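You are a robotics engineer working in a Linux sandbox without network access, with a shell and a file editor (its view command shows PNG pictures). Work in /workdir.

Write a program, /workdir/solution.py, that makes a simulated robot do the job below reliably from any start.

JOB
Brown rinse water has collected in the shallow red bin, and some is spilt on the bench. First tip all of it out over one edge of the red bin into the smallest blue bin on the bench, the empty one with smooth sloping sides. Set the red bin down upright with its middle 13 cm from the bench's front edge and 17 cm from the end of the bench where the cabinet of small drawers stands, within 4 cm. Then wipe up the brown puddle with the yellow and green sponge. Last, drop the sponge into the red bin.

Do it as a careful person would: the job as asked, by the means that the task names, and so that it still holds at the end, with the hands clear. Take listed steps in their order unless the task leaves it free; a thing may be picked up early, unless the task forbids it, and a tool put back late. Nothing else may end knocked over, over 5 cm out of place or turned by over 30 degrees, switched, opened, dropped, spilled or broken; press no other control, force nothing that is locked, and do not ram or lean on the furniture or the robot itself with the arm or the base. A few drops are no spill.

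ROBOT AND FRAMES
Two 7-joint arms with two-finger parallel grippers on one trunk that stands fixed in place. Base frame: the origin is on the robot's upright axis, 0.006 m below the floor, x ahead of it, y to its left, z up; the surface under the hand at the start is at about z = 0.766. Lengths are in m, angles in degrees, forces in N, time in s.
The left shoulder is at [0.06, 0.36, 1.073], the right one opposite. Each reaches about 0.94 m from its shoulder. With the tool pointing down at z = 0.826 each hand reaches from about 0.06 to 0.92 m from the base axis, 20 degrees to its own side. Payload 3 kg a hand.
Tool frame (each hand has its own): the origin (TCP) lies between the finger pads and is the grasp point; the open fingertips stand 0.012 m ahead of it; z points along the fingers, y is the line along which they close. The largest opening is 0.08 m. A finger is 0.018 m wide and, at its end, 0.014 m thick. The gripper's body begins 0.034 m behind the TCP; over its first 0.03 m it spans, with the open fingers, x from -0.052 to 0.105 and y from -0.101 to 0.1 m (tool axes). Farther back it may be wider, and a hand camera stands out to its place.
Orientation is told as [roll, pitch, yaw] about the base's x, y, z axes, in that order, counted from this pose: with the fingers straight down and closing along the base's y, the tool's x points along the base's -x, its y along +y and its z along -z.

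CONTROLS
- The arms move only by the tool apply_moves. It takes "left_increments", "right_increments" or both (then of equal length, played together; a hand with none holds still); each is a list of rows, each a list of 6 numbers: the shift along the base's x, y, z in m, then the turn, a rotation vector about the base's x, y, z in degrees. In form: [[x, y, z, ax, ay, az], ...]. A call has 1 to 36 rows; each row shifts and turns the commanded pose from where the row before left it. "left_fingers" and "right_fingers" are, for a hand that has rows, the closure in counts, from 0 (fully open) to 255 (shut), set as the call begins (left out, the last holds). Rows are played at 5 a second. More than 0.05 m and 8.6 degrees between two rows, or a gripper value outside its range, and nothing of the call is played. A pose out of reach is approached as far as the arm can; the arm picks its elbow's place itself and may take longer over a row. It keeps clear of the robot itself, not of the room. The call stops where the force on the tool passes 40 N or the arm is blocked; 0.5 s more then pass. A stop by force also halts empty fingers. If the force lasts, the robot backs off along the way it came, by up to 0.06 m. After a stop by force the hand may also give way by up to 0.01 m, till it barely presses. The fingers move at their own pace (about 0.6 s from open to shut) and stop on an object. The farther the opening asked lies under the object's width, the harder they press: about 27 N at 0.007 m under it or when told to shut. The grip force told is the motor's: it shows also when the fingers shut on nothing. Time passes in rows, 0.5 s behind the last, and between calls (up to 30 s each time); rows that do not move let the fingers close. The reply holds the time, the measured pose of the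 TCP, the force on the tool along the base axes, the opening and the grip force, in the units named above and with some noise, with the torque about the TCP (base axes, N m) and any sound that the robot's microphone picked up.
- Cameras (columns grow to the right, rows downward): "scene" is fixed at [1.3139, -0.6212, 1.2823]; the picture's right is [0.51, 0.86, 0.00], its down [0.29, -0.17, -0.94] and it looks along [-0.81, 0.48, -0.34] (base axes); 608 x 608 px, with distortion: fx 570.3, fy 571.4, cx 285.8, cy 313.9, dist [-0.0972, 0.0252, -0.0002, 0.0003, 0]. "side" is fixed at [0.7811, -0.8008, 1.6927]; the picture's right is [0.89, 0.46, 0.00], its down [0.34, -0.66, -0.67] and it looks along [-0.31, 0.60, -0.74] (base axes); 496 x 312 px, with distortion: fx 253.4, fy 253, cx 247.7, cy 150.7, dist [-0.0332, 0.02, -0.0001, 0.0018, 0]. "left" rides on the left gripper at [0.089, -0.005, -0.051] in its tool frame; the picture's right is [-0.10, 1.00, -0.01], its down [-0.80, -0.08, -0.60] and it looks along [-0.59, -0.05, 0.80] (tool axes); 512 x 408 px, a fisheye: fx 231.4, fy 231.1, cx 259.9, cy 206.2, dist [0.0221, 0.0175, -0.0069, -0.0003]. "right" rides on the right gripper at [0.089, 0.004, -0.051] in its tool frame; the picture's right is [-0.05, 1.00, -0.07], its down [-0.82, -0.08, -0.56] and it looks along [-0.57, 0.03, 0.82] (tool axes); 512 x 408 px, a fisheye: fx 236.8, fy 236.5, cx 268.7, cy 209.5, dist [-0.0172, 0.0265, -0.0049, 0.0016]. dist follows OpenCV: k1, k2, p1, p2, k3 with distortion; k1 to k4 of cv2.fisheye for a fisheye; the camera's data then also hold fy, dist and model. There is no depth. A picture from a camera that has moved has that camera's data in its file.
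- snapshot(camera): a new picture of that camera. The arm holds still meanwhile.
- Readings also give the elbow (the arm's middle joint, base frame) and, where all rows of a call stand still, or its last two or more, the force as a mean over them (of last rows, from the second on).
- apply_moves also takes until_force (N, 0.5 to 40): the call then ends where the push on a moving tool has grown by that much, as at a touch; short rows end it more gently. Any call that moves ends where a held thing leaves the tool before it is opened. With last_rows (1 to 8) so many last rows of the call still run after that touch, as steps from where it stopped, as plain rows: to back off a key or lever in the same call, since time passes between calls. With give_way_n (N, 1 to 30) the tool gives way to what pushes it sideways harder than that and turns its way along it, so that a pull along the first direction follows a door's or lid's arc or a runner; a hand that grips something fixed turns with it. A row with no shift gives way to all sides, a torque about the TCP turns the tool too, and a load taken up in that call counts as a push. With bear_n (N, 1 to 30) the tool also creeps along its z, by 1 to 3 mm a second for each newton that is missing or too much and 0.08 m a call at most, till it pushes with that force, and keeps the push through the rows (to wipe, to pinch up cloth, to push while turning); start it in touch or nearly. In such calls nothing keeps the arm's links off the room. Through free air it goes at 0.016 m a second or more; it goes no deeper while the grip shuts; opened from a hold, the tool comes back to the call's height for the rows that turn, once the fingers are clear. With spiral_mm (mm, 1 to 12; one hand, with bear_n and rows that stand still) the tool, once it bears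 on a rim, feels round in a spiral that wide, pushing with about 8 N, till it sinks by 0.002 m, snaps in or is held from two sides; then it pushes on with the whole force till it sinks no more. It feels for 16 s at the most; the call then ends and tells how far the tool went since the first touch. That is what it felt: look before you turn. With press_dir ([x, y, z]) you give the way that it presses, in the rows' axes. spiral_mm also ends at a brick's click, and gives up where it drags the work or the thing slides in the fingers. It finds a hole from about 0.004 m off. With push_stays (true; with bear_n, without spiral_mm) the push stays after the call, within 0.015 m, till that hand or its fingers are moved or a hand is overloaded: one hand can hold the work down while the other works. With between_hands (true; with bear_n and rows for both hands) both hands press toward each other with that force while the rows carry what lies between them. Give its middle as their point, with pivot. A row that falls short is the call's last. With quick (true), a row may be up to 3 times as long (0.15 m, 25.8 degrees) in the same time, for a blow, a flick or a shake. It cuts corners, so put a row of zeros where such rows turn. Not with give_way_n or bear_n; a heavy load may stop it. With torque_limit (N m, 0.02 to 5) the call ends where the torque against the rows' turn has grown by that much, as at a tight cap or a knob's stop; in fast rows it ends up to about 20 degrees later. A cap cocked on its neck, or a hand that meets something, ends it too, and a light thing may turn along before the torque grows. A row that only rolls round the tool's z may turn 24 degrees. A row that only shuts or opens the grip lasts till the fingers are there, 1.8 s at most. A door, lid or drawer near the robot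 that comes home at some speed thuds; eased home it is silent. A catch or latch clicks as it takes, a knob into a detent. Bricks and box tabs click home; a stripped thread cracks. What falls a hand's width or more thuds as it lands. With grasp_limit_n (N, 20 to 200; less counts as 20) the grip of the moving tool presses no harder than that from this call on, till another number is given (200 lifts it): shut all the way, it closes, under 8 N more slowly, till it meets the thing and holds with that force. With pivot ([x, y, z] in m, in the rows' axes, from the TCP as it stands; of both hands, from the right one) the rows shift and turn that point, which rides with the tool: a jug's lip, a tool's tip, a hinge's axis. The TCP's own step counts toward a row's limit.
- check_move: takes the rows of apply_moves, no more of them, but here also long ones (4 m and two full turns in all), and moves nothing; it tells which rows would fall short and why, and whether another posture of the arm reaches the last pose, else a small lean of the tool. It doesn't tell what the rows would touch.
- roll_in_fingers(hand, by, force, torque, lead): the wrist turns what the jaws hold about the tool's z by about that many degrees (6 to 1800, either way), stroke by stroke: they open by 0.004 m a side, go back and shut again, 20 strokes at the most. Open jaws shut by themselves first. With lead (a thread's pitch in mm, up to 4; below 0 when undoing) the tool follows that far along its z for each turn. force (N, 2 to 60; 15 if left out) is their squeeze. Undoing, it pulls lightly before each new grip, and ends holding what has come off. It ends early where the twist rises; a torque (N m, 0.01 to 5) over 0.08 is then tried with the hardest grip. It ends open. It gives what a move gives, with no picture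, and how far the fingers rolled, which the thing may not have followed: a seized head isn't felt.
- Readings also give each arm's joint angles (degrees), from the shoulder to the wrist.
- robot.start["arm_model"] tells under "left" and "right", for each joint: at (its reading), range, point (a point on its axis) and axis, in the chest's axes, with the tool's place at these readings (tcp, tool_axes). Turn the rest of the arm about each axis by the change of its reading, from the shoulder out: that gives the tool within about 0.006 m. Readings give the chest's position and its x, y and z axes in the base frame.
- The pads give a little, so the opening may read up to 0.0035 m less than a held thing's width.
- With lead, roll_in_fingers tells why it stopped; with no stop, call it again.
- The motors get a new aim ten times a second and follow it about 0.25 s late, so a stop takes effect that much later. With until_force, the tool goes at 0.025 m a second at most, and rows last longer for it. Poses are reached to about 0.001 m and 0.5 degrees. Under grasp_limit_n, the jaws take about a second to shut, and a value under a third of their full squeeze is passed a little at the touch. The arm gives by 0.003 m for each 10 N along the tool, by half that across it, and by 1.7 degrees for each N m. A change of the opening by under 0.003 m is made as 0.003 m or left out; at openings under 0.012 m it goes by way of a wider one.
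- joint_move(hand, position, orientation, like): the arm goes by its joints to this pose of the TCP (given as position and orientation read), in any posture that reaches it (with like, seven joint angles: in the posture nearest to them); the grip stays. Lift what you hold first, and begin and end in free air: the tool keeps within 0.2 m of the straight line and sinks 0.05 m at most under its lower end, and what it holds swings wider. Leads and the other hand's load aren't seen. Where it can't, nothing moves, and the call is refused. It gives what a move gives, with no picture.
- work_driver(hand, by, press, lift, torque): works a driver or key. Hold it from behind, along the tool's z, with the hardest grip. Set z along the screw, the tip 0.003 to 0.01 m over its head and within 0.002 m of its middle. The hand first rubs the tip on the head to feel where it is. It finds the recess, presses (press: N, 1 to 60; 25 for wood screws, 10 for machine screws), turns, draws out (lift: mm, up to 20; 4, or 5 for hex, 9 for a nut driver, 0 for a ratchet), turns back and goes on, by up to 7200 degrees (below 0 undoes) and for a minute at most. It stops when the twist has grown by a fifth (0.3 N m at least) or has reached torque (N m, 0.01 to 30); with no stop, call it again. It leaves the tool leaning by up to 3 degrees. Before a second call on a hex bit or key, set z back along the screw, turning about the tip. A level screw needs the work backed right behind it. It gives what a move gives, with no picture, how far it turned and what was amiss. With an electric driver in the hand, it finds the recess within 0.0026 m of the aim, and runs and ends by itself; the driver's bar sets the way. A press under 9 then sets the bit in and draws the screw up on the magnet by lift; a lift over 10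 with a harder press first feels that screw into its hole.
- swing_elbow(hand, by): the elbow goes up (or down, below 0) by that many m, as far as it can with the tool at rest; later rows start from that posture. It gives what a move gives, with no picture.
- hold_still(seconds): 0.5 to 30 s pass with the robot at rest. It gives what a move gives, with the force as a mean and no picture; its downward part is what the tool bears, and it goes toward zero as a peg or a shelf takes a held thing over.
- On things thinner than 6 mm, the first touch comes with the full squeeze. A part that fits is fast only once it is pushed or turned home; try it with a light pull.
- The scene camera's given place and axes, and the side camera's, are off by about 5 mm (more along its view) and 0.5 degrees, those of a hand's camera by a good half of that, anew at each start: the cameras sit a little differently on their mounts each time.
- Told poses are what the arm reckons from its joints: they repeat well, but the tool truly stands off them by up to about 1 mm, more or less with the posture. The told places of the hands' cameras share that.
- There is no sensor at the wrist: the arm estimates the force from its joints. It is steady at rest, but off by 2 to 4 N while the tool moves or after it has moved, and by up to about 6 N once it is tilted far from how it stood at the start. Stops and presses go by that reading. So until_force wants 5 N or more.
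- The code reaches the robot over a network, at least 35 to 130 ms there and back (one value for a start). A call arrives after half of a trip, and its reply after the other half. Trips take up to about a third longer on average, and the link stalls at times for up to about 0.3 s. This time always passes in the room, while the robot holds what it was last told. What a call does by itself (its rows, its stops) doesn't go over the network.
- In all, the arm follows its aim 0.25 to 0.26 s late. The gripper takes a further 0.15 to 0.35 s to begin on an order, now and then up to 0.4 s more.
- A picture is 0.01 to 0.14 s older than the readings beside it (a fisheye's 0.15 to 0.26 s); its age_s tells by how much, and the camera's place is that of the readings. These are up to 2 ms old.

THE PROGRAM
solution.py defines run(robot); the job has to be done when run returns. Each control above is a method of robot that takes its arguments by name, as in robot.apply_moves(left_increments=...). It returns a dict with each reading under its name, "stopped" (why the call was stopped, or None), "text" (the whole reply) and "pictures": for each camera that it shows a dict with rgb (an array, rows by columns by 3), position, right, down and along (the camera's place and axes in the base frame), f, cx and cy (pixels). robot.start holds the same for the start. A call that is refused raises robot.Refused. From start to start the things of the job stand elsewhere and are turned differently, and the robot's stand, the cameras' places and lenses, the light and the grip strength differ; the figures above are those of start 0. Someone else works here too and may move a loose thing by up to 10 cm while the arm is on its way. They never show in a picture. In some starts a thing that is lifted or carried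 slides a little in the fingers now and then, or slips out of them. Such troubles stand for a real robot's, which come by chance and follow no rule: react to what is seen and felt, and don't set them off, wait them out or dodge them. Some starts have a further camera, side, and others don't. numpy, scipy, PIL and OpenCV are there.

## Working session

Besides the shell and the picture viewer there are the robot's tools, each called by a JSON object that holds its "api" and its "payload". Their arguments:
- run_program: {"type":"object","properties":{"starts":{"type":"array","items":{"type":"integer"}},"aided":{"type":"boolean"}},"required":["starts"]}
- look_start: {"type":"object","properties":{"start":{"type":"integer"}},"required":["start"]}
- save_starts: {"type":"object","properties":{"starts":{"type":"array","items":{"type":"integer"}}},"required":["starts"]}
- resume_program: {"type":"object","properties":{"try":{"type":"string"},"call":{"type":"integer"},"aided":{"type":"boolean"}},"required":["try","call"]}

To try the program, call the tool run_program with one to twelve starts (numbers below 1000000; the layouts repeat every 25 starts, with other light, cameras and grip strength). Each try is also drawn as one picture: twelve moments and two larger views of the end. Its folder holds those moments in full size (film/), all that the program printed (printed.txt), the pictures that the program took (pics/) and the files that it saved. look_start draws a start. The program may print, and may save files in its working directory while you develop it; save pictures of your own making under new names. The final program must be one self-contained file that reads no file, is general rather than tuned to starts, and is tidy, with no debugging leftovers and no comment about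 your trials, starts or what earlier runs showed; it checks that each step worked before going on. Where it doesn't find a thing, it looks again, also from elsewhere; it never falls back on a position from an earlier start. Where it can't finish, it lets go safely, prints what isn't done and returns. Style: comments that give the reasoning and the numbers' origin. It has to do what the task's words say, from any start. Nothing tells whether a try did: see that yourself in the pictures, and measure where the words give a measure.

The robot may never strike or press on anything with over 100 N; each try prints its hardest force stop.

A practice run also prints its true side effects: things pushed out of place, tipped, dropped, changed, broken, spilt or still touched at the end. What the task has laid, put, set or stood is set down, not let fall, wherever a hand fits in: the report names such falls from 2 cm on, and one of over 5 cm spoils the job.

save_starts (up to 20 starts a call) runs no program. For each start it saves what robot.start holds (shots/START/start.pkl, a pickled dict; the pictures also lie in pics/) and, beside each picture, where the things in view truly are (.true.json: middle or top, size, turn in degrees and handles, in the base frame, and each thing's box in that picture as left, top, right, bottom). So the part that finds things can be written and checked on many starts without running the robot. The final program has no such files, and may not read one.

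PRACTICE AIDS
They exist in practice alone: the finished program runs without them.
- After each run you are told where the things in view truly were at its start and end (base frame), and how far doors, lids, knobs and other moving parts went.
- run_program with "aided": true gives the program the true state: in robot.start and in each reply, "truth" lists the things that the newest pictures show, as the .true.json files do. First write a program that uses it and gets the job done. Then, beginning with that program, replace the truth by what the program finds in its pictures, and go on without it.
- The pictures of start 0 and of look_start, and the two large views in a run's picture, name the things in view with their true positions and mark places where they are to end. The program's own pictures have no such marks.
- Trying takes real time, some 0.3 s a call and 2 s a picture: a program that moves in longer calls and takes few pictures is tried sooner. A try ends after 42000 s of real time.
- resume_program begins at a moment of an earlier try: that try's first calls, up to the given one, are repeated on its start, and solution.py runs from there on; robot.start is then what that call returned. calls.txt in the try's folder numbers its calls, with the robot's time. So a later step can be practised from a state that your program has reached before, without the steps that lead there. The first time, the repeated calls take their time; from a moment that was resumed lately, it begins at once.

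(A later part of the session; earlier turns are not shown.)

{"api": "run_program", "payload": {"starts": [7020,7003,7023,7010,7000,7001,7002,7004,7005,7006,7007,7022]}}

```text
start 7020: the program ran to its end; ended at 276 s after 131 calls; force stops 0; side effects: spilled 5 ml or g; sponge was laid on the spill, not wiped over it; something was spilt; picture: runs/044_start7020/film.png
truly, at the start (base frame, m): red reject bin middle [0.585, 0.38, 0.805], turned 94.0 degrees; small blue parts bin middle [0.599, -0.007, 0.832], turned -77.0 degrees; packing bench front top [0.619, -0.41, 0.767], turned -90.0 degrees; sponge middle [0.646, -0.46, 0.783]; tare key middle [0.745, 0.298, 0.831], slid to -0.0 (shut 0.0, open 0.002); scale power key middle [0.742, 0.252, 0.831], slid to -0.0 (shut 0.0, open 0.002)
truly, at the end (base frame, m): red reject bin middle [0.584, 0.388, 0.805], turned 94.0 degrees; small blue parts bin middle [0.599, -0.007, 0.832], turned -77.0 degrees; packing bench front top [0.619, -0.41, 0.767], turned -90.0 degrees; sponge middle [0.646, -0.46, 0.783]; tare key middle [0.745, 0.298, 0.831], slid to -0.0 (shut 0.0, open 0.002); scale power key middle [0.742, 0.252, 0.831], slid to -0.0 (shut 0.0, open 0.002); parts scale middle [0.85, 0.342, 0.812], turned -94.0 degrees
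truly, parts that move: tare key slides from 0 (shut) to 2 (open) mm: -0 at the start, -0 to -0 on the way, -0 at the end; scale power key slides from 0 (shut) to 2 (open) mm: -0 at the start, -0 to -0 on the way, -0 at the end
Trying to tip the water into the blue bin: the left wrist would come down on the blue bin.
Trying to tip the water into the blue bin: the left wrist would come down on the blue bin.
Trying to tip the water into the blue bin: the left wrist would come down on the blue bin.
Trying to tip the water into the blue bin: the red bin has slid in the fingers.
Not done: tip the water into the blue bin; set the red bin down at its place; wipe up the puddle; drop the sponge into the red bin; see that the red bin is still at its place.

start 7003: the program ran to its end; ended at 181 s after 92 calls; force stops 0; side effects: none; picture: runs/044_start7003/film.png
truly, at the start (base frame, m): red reject bin middle [0.528, 0.437, 0.798], turned -75.0 degrees; small blue parts bin middle [0.524, 0.025, 0.826], turned -80.0 degrees; packing bench front top [0.574, -0.374, 0.761], turned -85.0 degrees; sponge middle [0.558, -0.536, 0.777]; tare key middle [0.702, 0.35, 0.825], slid to -0.0 (shut 0.0, open 0.002); scale power key middle [0.712, 0.305, 0.825], slid to -0.0 (shut 0.0, open 0.002)
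truly, at the end (base frame, m): red reject bin middle [0.488, 0.424, 0.798], turned -84.0 degrees; small blue parts bin middle [0.524, 0.025, 0.826], turned -80.0 degrees; packing bench front top [0.574, -0.374, 0.761], turned -85.0 degrees; sponge middle [0.497, 0.364, 0.781]; no-go ring gauge middle [0.707, -0.389, 0.768], turned -122.0 degrees; ring gauge middle [0.783, -0.305, 0.768], turned -80.0 degrees; tare key middle [0.702, 0.35, 0.825], slid to -0.0 (shut 0.0, open 0.002); scale power key middle [0.712, 0.305, 0.825], slid to -0.0 (shut 0.0, open 0.002); steel shaft middle [0.85, -0.16, 0.779], turned -2.0 degrees; steel shaft middle [0.878, -0.176, 0.779], turned 0.0 degrees; steel shaft middle [0.878, -0.136, 0.779], turned 5.0 degrees; steel shaft middle [0.849, -0.078, 0.783], turned 8.0 degrees; steel shaft middle [0.879, -0.12, 0.779], turned 3.0 degrees; steel shaft middle [0.942, -0.317, 0.793], turned 27.0 degrees; steel shaft middle [0.885, -0.104, 0.784], turned 4.0 degrees; parts scale middle [0.79, 0.422, 0.806], turned -77.0 degrees
truly, parts that move: tare key slides from 0 (shut) to 2 (open) mm: -0 at the start, -0 to -0 on the way, -0 at the end; scale power key slides from 0 (shut) to 2 (open) mm: -0 at the start, -0 to -0 on the way, -0 at the end
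The job is done.

start 7023: the program ran to its end; ended at 214 s after 117 calls; force stops 0; side effects: none; picture: runs/044_start7023/film.png
truly, at the start (base frame, m): red reject bin middle [0.588, 0.445, 0.806], turned 109.0 degrees; small blue parts bin middle [0.595, 0.019, 0.833], turned -88.0 degrees; packing bench front top [0.617, -0.334, 0.768], turned -87.0 degrees; sponge middle [0.607, -0.459, 0.784]
truly, at the end (base frame, m): red reject bin middle [0.572, 0.47, 0.806], turned 93.0 degrees; small blue parts bin middle [0.595, 0.019, 0.833], turned -88.0 degrees; packing bench front top [0.617, -0.334, 0.768], turned -87.0 degrees; sponge middle [0.571, 0.45, 0.788]; ring gauge middle [0.773, -0.307, 0.775], turned -50.0 degrees; no-go ring gauge middle [0.743, -0.407, 0.775], turned -132.0 degrees; tare key middle [0.769, 0.37, 0.832], slid to -0.0 (shut 0.0, open 0.002); scale power key middle [0.771, 0.324, 0.832], slid to -0.0 (shut 0.0, open 0.002); steel shaft middle [0.903, -0.132, 0.787], turned -4.0 degrees; steel shaft middle [0.93, -0.149, 0.787], turned -2.0 degrees; steel shaft middle [0.931, -0.109, 0.787], turned 3.0 degrees; steel shaft middle [0.905, -0.049, 0.791], turned 6.0 degrees; steel shaft middle [0.933, -0.093, 0.787], turned 1.0 degrees; parts scale middle [0.868, 0.426, 0.813], turned -87.0 degrees; steel shaft middle [0.94, -0.078, 0.792], turned 1.0 degrees; steel shaft middle [0.936, -0.037, 0.796], turned 3.0 degrees
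truly, parts that move: tare key slides from 0 (shut) to 2 (open) mm: -0 at the start, -0 to -0 on the way, -0 at the end; scale power key slides from 0 (shut) to 2 (open) mm: -0 at the start, -0 to -0 on the way, -0 at the end
Trying to tip the water into the blue bin: the left hand stopped in row 9 (left hand): the held thing left the tool; the commanded pose is now the measured one.
The job is done.

start 7010: the program ran to its end; ended at 182 s after 94 calls; force stops 0; side effects: none; picture: runs/044_start7010/film.png
truly, at the start (base frame, m): red reject bin middle [0.593, 0.371, 0.79], turned 96.0 degrees; small blue parts bin middle [0.601, 0.008, 0.817], turned -79.0 degrees; packing bench front top [0.638, -0.346, 0.752], turned -85.0 degrees; sponge middle [0.713, -0.406, 0.769]
truly, at the end (base frame, m): red reject bin middle [0.553, 0.454, 0.79], turned 95.0 degrees; small blue parts bin middle [0.601, 0.008, 0.817], turned -79.0 degrees; packing bench front top [0.638, -0.346, 0.752], turned -85.0 degrees; sponge middle [0.558, 0.391, 0.773]; ring gauge middle [0.831, -0.326, 0.759], turned -75.0 degrees; no-go ring gauge middle [0.803, -0.437, 0.759], turned -70.0 degrees; scale power key middle [0.748, 0.376, 0.816], slid to -0.0 (shut 0.0, open 0.002); tare key middle [0.761, 0.42, 0.816], slid to -0.0 (shut 0.0, open 0.002); steel shaft middle [0.915, -0.133, 0.771], turned -2.0 degrees; steel shaft middle [0.943, -0.149, 0.771], turned 0.0 degrees; steel shaft middle [0.943, -0.109, 0.771], turned 5.0 degrees; steel shaft middle [0.993, -0.299, 0.785], turned 7.0 degrees; steel shaft middle [0.914, -0.05, 0.775], turned 8.0 degrees; steel shaft middle [0.944, -0.093, 0.771], turned 3.0 degrees; steel shaft middle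 [0.95, -0.077, 0.776], turned 4.0 degrees; nylon shaft rest middle [0.998, -0.343, 0.771], turned -83.0 degrees
truly, parts that move: tare key slides from 0 (shut) to 2 (open) mm: -0 at the start, -0 to -0 on the way, -0 at the end; scale power key slides from 0 (shut) to 2 (open) mm: -0 at the start, -0 to -0 on the way, -0 at the end
The job is done.

start 7000: the program ran to its end; ended at 181 s after 92 calls; force stops 0; side effects: none; picture: runs/044_start7000/film.png
truly, at the start (base frame, m): red reject bin middle [0.555, 0.256, 0.796], turned 95.0 degrees; small blue parts bin middle [0.551, -0.086, 0.823], turned -92.0 degrees; packing bench front top [0.542, -0.449, 0.758], turned -93.0 degrees; sponge middle [0.619, -0.518, 0.775]
truly, at the end (base frame, m): red reject bin middle [0.57, 0.358, 0.796], turned 88.0 degrees; small blue parts bin middle [0.551, -0.086, 0.823], turned -92.0 degrees; packing bench front top [0.542, -0.449, 0.758], turned -93.0 degrees; sponge middle [0.572, 0.295, 0.779]; ring gauge middle [0.689, -0.441, 0.765], turned -137.0 degrees; no-go ring gauge middle [0.687, -0.554, 0.765], turned -126.0 degrees; tare key middle [0.733, 0.241, 0.822], slid to -0.0 (shut 0.0, open 0.002); scale power key middle [0.733, 0.195, 0.822], slid to -0.0 (shut 0.0, open 0.002); steel shaft middle [0.845, -0.275, 0.777], turned -10.0 degrees; steel shaft middle [0.871, -0.295, 0.777], turned -8.0 degrees; steel shaft middle [0.895, -0.43, 0.791], turned 10.0 degrees; parts scale middle [0.836, 0.29, 0.803], turned -91.0 degrees; steel shaft middle [0.876, -0.256, 0.777], turned -3.0 degrees; steel shaft middle [0.855, -0.194, 0.781], turned 0.0 degrees; steel shaft middle [0.879, -0.24, 0.777], turned -5.0 degrees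; steel shaft middle [0.887, -0.225, 0.782], turned -4.0 degrees
truly, parts that move: tare key slides from 0 (shut) to 2 (open) mm: -0 at the start, -0 to -0 on the way, -0 at the end; scale power key slides from 0 (shut) to 2 (open) mm: -0 at the start, -0 to -0 on the way, -0 at the end
The job is done.

start 7001: the program ran to its end; ended at 187 s after 93 calls; force stops 0; side effects: none; picture: runs/044_start7001/film.png
truly, at the start (base frame, m): red reject bin middle [0.546, 0.387, 0.803], turned -94.0 degrees; small blue parts bin middle [0.543, -0.07, 0.831], turned -93.0 degrees; packing bench front top [0.515, -0.412, 0.766], turned -95.0 degrees; sponge middle [0.455, -0.496, 0.782]; blue shaft crate middle [0.86, -0.114, 0.846], turned -95.0 degrees; steel shaft middle [0.838, -0.168, 0.789], turned -2.0 degrees
truly, at the end (base frame, m): red reject bin middle [0.573, 0.388, 0.803], turned -94.0 degrees; small blue parts bin middle [0.543, -0.07, 0.831], turned -93.0 degrees; packing bench front top [0.515, -0.412, 0.766], turned -95.0 degrees; sponge middle [0.572, 0.327, 0.786]; ring gauge middle [0.704, -0.373, 0.773], turned -140.0 degrees; no-go ring gauge middle [0.644, -0.501, 0.773], turned -120.0 degrees; tare key middle [0.725, 0.271, 0.83], slid to -0.0 (shut 0.0, open 0.002); scale power key middle [0.722, 0.225, 0.83], slid to -0.0 (shut 0.0, open 0.002); steel shaft middle [0.825, -0.25, 0.784], turned -12.0 degrees; steel shaft middle [0.84, -0.442, 0.798], turned 8.0 degrees; steel shaft middle [0.85, -0.271, 0.784], turned -10.0 degrees; parts scale middle [0.829, 0.315, 0.811], turned -93.0 degrees; steel shaft middle [0.856, -0.231, 0.784], turned -5.0 degrees; steel shaft middle [0.838, -0.168, 0.789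], turned -2.0 degrees; steel shaft middle [0.86, -0.216, 0.784], turned -7.0 degrees; nylon shaft rest middle [0.845, -0.486, 0.785], turned -82.0 degrees
truly, parts that move: tare key slides from 0 (shut) to 2 (open) mm: -0 at the start, -0 to -0 on the way, -0 at the end; scale power key slides from 0 (shut) to 2 (open) mm: -0 at the start, -0 to -0 on the way, -0 at the end
The job is done.

start 7002: the program ran to its end; ended at 184 s after 94 calls; force stops 0; side effects: none; picture: runs/044_start7002/film.png
truly, at the start (base frame, m): red reject bin middle [0.621, 0.373, 0.805], turned 113.0 degrees; small blue parts bin middle [0.616, -0.058, 0.833], turned -95.0 degrees; packing bench front top [0.608, -0.42, 0.768], turned -92.0 degrees; sponge middle [0.603, -0.562, 0.784]
truly, at the end (base frame, m): red reject bin middle [0.629, 0.388, 0.805], turned 88.0 degrees; small blue parts bin middle [0.616, -0.058, 0.833], turned -95.0 degrees; packing bench front top [0.608, -0.42, 0.768], turned -92.0 degrees; sponge middle [0.632, 0.33, 0.788]; ring gauge middle [0.726, -0.402, 0.775], turned -95.0 degrees; no-go ring gauge middle [0.776, -0.525, 0.775], turned -143.0 degrees; tare key middle [0.824, 0.267, 0.832], slid to -0.0 (shut 0.0, open 0.002); scale power key middle [0.834, 0.223, 0.832], slid to -0.0 (shut 0.0, open 0.002); steel shaft middle [0.909, -0.242, 0.786], turned -9.0 degrees; steel shaft middle [0.935, -0.262, 0.786], turned -7.0 degrees; steel shaft middle [0.939, -0.222, 0.786], turned -2.0 degrees; parts scale middle [0.912, 0.339, 0.813], turned -77.0 degrees; steel shaft middle [0.918, -0.16, 0.791], turned 1.0 degrees; steel shaft middle [0.943, -0.206, 0.786], turned -4.0 degrees; steel shaft middle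 [0.95, -0.191, 0.792], turned -3.0 degrees; steel shaft middle [0.957, -0.171, 0.786], turned 9.0 degrees
truly, parts that move: tare key slides from 0 (shut) to 2 (open) mm: -0 at the start, -0 to -0 on the way, -0 at the end; scale power key slides from 0 (shut) to 2 (open) mm: -0 at the start, -0 to -0 on the way, -0 at the end
The job is done.

start 7004: the program ran to its end; ended at 186 s after 92 calls; force stops 0; side effects: none; picture: runs/044_start7004/film.png
truly, at the start (base frame, m): red reject bin middle [0.562, 0.344, 0.796], turned -60.0 degrees; small blue parts bin middle [0.542, -0.114, 0.823], turned -98.0 degrees; packing bench front top [0.514, -0.468, 0.758], turned -95.0 degrees; sponge middle [0.607, -0.419, 0.774]
truly, at the end (base frame, m): red reject bin middle [0.582, 0.338, 0.796], turned -95.0 degrees; small blue parts bin middle [0.542, -0.114, 0.823], turned -98.0 degrees; packing bench front top [0.514, -0.468, 0.758], turned -95.0 degrees; sponge middle [0.582, 0.276, 0.778]; ring gauge middle [0.669, -0.5, 0.765], turned -125.0 degrees; no-go ring gauge middle [0.637, -0.569, 0.765], turned -143.0 degrees; tare key middle [0.776, 0.225, 0.822], slid to -0.0 (shut 0.0, open 0.002); scale power key middle [0.774, 0.179, 0.822], slid to -0.0 (shut 0.0, open 0.002); steel shaft middle [0.825, -0.309, 0.777], turned -12.0 degrees; steel shaft middle [0.853, -0.471, 0.791], turned -9.0 degrees; steel shaft middle [0.85, -0.33, 0.777], turned -11.0 degrees; steel shaft middle [0.856, -0.291, 0.777], turned -5.0 degrees; dull steel blank middle [0.839, -0.559, 0.792], turned -9.0 degrees; nylon shaft rest middle [0.846, -0.515, 0.777], turned -99.0 degrees; steel shaft middle [0.838, -0.227, 0.781], turned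 -2.0 degrees; steel shaft middle [0.86, -0.275, 0.777], turned -8.0 degrees
truly, parts that move: tare key slides from 0 (shut) to 2 (open) mm: -0 at the start, -0 to -0 on the way, -0 at the end; scale power key slides from 0 (shut) to 2 (open) mm: -0 at the start, -0 to -0 on the way, -0 at the end
The job is done.

start 7005: the program ran to its end; ended at 180 s after 93 calls; force stops 0; side effects: none; picture: runs/044_start7005/film.png
truly, at the start (base frame, m): red reject bin middle [0.554, 0.392, 0.799], turned 118.0 degrees; small blue parts bin middle [0.561, -0.04, 0.827], turned -91.0 degrees; packing bench front top [0.546, -0.404, 0.762], turned -92.0 degrees; sponge middle [0.557, -0.58, 0.778]
truly, at the end (base frame, m): red reject bin middle [0.572, 0.399, 0.799], turned 88.0 degrees; small blue parts bin middle [0.561, -0.04, 0.827], turned -91.0 degrees; packing bench front top [0.546, -0.404, 0.762], turned -92.0 degrees; sponge middle [0.575, 0.337, 0.782]; ring gauge middle [0.678, -0.364, 0.769], turned -119.0 degrees; no-go ring gauge middle [0.69, -0.436, 0.769], turned -55.0 degrees; scale power key middle [0.797, 0.25, 0.826], slid to -0.0 (shut 0.0, open 0.002); steel shaft middle [0.849, -0.229, 0.78], turned -10.0 degrees; steel shaft middle [0.875, -0.249, 0.78], turned -8.0 degrees; steel shaft middle [0.88, -0.209, 0.78], turned -3.0 degrees; steel shaft middle [0.859, -0.147, 0.784], turned 1.0 degrees; parts scale middle [0.862, 0.374, 0.807], turned -71.0 degrees; steel shaft middle [0.883, -0.193, 0.78], turned -5.0 degrees; steel shaft middle [0.891, -0.178, 0.785], turned -4.0 degrees; steel shaft middle [0.897, -0.159, 0.78], turned 8.0 degrees; steel shaft middle [0.891, -0.138, 0.79], turned -2.0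 degrees
truly, parts that move: tare key slides from 0 (shut) to 2 (open) mm: -0 at the start, -0 to -0 on the way, -0 at the end; scale power key slides from 0 (shut) to 2 (open) mm: -0 at the start, -0 to -0 on the way, -0 at the end
The job is done.

start 7006: the program ran to its end; ended at 180 s after 94 calls; force stops 0; side effects: none; picture: runs/044_start7006/film.png
truly, at the start (base frame, m): red reject bin middle [0.6, 0.359, 0.802], turned -89.0 degrees; small blue parts bin middle [0.587, -0.107, 0.83], turned -101.0 degrees; packing bench front top [0.55, -0.464, 0.765], turned -97.0 degrees; sponge middle [0.48, -0.585, 0.781]
truly, at the end (base frame, m): red reject bin middle [0.635, 0.336, 0.802], turned -97.0 degrees; small blue parts bin middle [0.587, -0.107, 0.83], turned -101.0 degrees; packing bench front top [0.55, -0.464, 0.765], turned -97.0 degrees; sponge middle [0.629, 0.271, 0.785]; ring gauge middle [0.702, -0.452, 0.772], turned -100.0 degrees; scale power key middle [0.788, 0.261, 0.829], slid to -0.0 (shut 0.0, open 0.002); tare key middle [0.809, 0.302, 0.829], slid to -0.0 (shut 0.0, open 0.002); no-go ring gauge middle [0.735, -0.587, 0.772], turned -101.0 degrees; steel shaft middle [0.865, -0.312, 0.783], turned -14.0 degrees; steel shaft middle [0.889, -0.334, 0.783], turned -12.0 degrees; steel shaft middle [0.897, -0.295, 0.783], turned -7.0 degrees; parts scale middle [0.923, 0.299, 0.81], turned -117.0 degrees; steel shaft middle [0.881, -0.231, 0.788], turned -4.0 degrees; steel shaft middle [0.901, -0.279, 0.783], turned -9.0 degrees; steel shaft middle [0.923, -0.509, 0.797], turned -14.0 degrees; steel shaft middle [0.91, -0.265, 0.789], turned -8.0 degrees
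truly, parts that move: tare key slides from 0 (shut) to 2 (open) mm: -0 at the start, -0 to -0 on the way, -0 at the end; scale power key slides from 0 (shut) to 2 (open) mm: -0 at the start, -0 to -0 on the way, -0 at the end
The job is done.

start 7007: the program ran to its end; ended at 179 s after 93 calls; force stops 0; side effects: none; picture: runs/044_start7007/film.png
truly, at the start (base frame, m): red reject bin middle [0.493, 0.32, 0.805], turned -110.0 degrees; small blue parts bin middle [0.542, -0.029, 0.832], turned -91.0 degrees; packing bench front top [0.558, -0.379, 0.768], turned -87.0 degrees; sponge middle [0.493, -0.455, 0.784]; scale power key middle [0.719, 0.288, 0.832], slid to -0.0 (shut 0.0, open 0.002); tare key middle [0.721, 0.334, 0.832], slid to -0.0 (shut 0.0, open 0.002)
truly, at the end (base frame, m): red reject bin middle [0.506, 0.425, 0.805], turned -86.0 degrees; small blue parts bin middle [0.542, -0.029, 0.832], turned -91.0 degrees; packing bench front top [0.558, -0.379, 0.768], turned -87.0 degrees; sponge middle [0.51, 0.367, 0.788]; no-go ring gauge middle [0.709, -0.421, 0.774], turned -101.0 degrees; ring gauge middle [0.751, -0.36, 0.774], turned -130.0 degrees; tare key middle [0.721, 0.334, 0.832], slid to -0.0 (shut 0.0, open 0.002); scale power key middle [0.719, 0.288, 0.832], slid to -0.0 (shut 0.0, open 0.002); steel shaft middle [0.843, -0.176, 0.786], turned -4.0 degrees; steel shaft middle [0.871, -0.194, 0.786], turned -2.0 degrees; steel shaft middle [0.872, -0.154, 0.786], turned 3.0 degrees; steel shaft middle [0.845, -0.094, 0.79], turned 6.0 degrees; steel shaft middle [0.874, -0.138, 0.786], turned 1.0 degrees; steel shaft middle [0.88, -0.122, 0.791], turned 1.0 degrees; steel shaft middle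 [0.947, -0.313, 0.8], turned -1.0 degrees; parts scale middle [0.825, 0.379, 0.812], turned -93.0 degrees
truly, parts that move: scale power key slides from 0 (shut) to 2 (open) mm: -0 at the start, -0 to -0 on the way, -0 at the end; tare key slides from 0 (shut) to 2 (open) mm: -0 at the start, -0 to -0 on the way, -0 at the end
The job is done.

start 7022: the program ran to its end; ended at 181 s after 95 calls; force stops 0; side effects: none; picture: runs/044_start7022/film.png
truly, at the start (base frame, m): red reject bin middle [0.552, 0.497, 0.802], turned -106.0 degrees; small blue parts bin middle [0.584, 0.048, 0.829], turned 91.0 degrees; packing bench front top [0.611, -0.329, 0.764], turned -87.0 degrees; sponge middle [0.648, -0.409, 0.78]; tare key middle [0.739, 0.358, 0.828], slid to -0.0 (shut 0.0, open 0.002); scale power key middle [0.747, 0.313, 0.828], slid to -0.0 (shut 0.0, open 0.002)
truly, at the end (base frame, m): red reject bin middle [0.56, 0.473, 0.802], turned -87.0 degrees; small blue parts bin middle [0.584, 0.048, 0.829], turned 91.0 degrees; packing bench front top [0.611, -0.329, 0.764], turned -87.0 degrees; sponge middle [0.571, 0.426, 0.784]; ring gauge middle [0.833, -0.262, 0.771], turned -125.0 degrees; no-go ring gauge middle [0.815, -0.365, 0.771], turned -94.0 degrees; tare key middle [0.739, 0.358, 0.828], slid to -0.0 (shut 0.0, open 0.002); scale power key middle [0.747, 0.313, 0.828], slid to -0.0 (shut 0.0, open 0.002); steel shaft middle [0.895, -0.125, 0.783], turned -4.0 degrees; steel shaft middle [0.923, -0.142, 0.783], turned -2.0 degrees; parts scale middle [0.83, 0.426, 0.809], turned -79.0 degrees; steel shaft middle [0.924, -0.103, 0.783], turned 3.0 degrees; steel shaft middle [0.897, -0.043,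 0.787], turned 6.0 degrees; steel shaft middle [0.926, -0.087, 0.783], turned 1.0 degrees; steel shaft middle [0.932, -0.071, 0.788], turned 2.0 degrees; steel shaft middle [0.991, -0.29, 0.797], turned 9.0 degrees
truly, parts that move: tare key slides from 0 (shut) to 2 (open) mm: -0 at the start, -0 to -0 on the way, -0 at the end; scale power key slides from 0 (shut) to 2 (open) mm: -0 at the start, -0 to -0 on the way, -0 at the end
The job is done.
```

```bash
cd /workdir; ls; ls dev; wc -l solution.py dev/p1.py dev/p2.py; ls -d tries/* runs/* 2>/dev/null | tail -30
```

```text
__pycache__
dev
pics
runs
shots
solution.py
start0
armsim.py
build.sh
calib.py
clean_v1.py
clean_v2.py
clean_v3.py
corner.py
dbg.py
dry.py
e1.py
e2.py
e3.py
e4.py
e5.py
e6.py
e7.py
e8.py
ends.py
exp1.py
exp2.py
exp3.py
exp4.py
exp5.py
exp6.py
exp7.py
geo.py
ghost.py
inhand.py
kin.py
lib0.py
links.py
mkres.py
mont.py
p1.py
p2.py
p2_old.py
place.py
replay.py
res.py
resid.py
rshow.py
seat.py
stands.py
stress.sh
summ.py
t1.py
t2.py
t3.py
v1.py
vw.py
  1208 solution.py
   548 dev/p1.py
   660 dev/p2.py
  2416 total
runs/038_start21
runs/038_start22
runs/038_start23
runs/038_start24
runs/039_start0
runs/039_start1
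runs/039_start2
runs/040_start128
runs/040_start132
runs/040_start15
runs/040_start17
runs/040_start20
runs/040_start85
runs/043_start148
runs/043_start17
runs/043_start203
runs/043_start22
runs/043_start353
runs/044_start7000
runs/044_start7001
runs/044_start7002
runs/044_start7003
runs/044_start7004
runs/044_start7005
runs/044_start7006
runs/044_start7007
runs/044_start7010
runs/044_start7020
runs/044_start7022
runs/044_start7023
```

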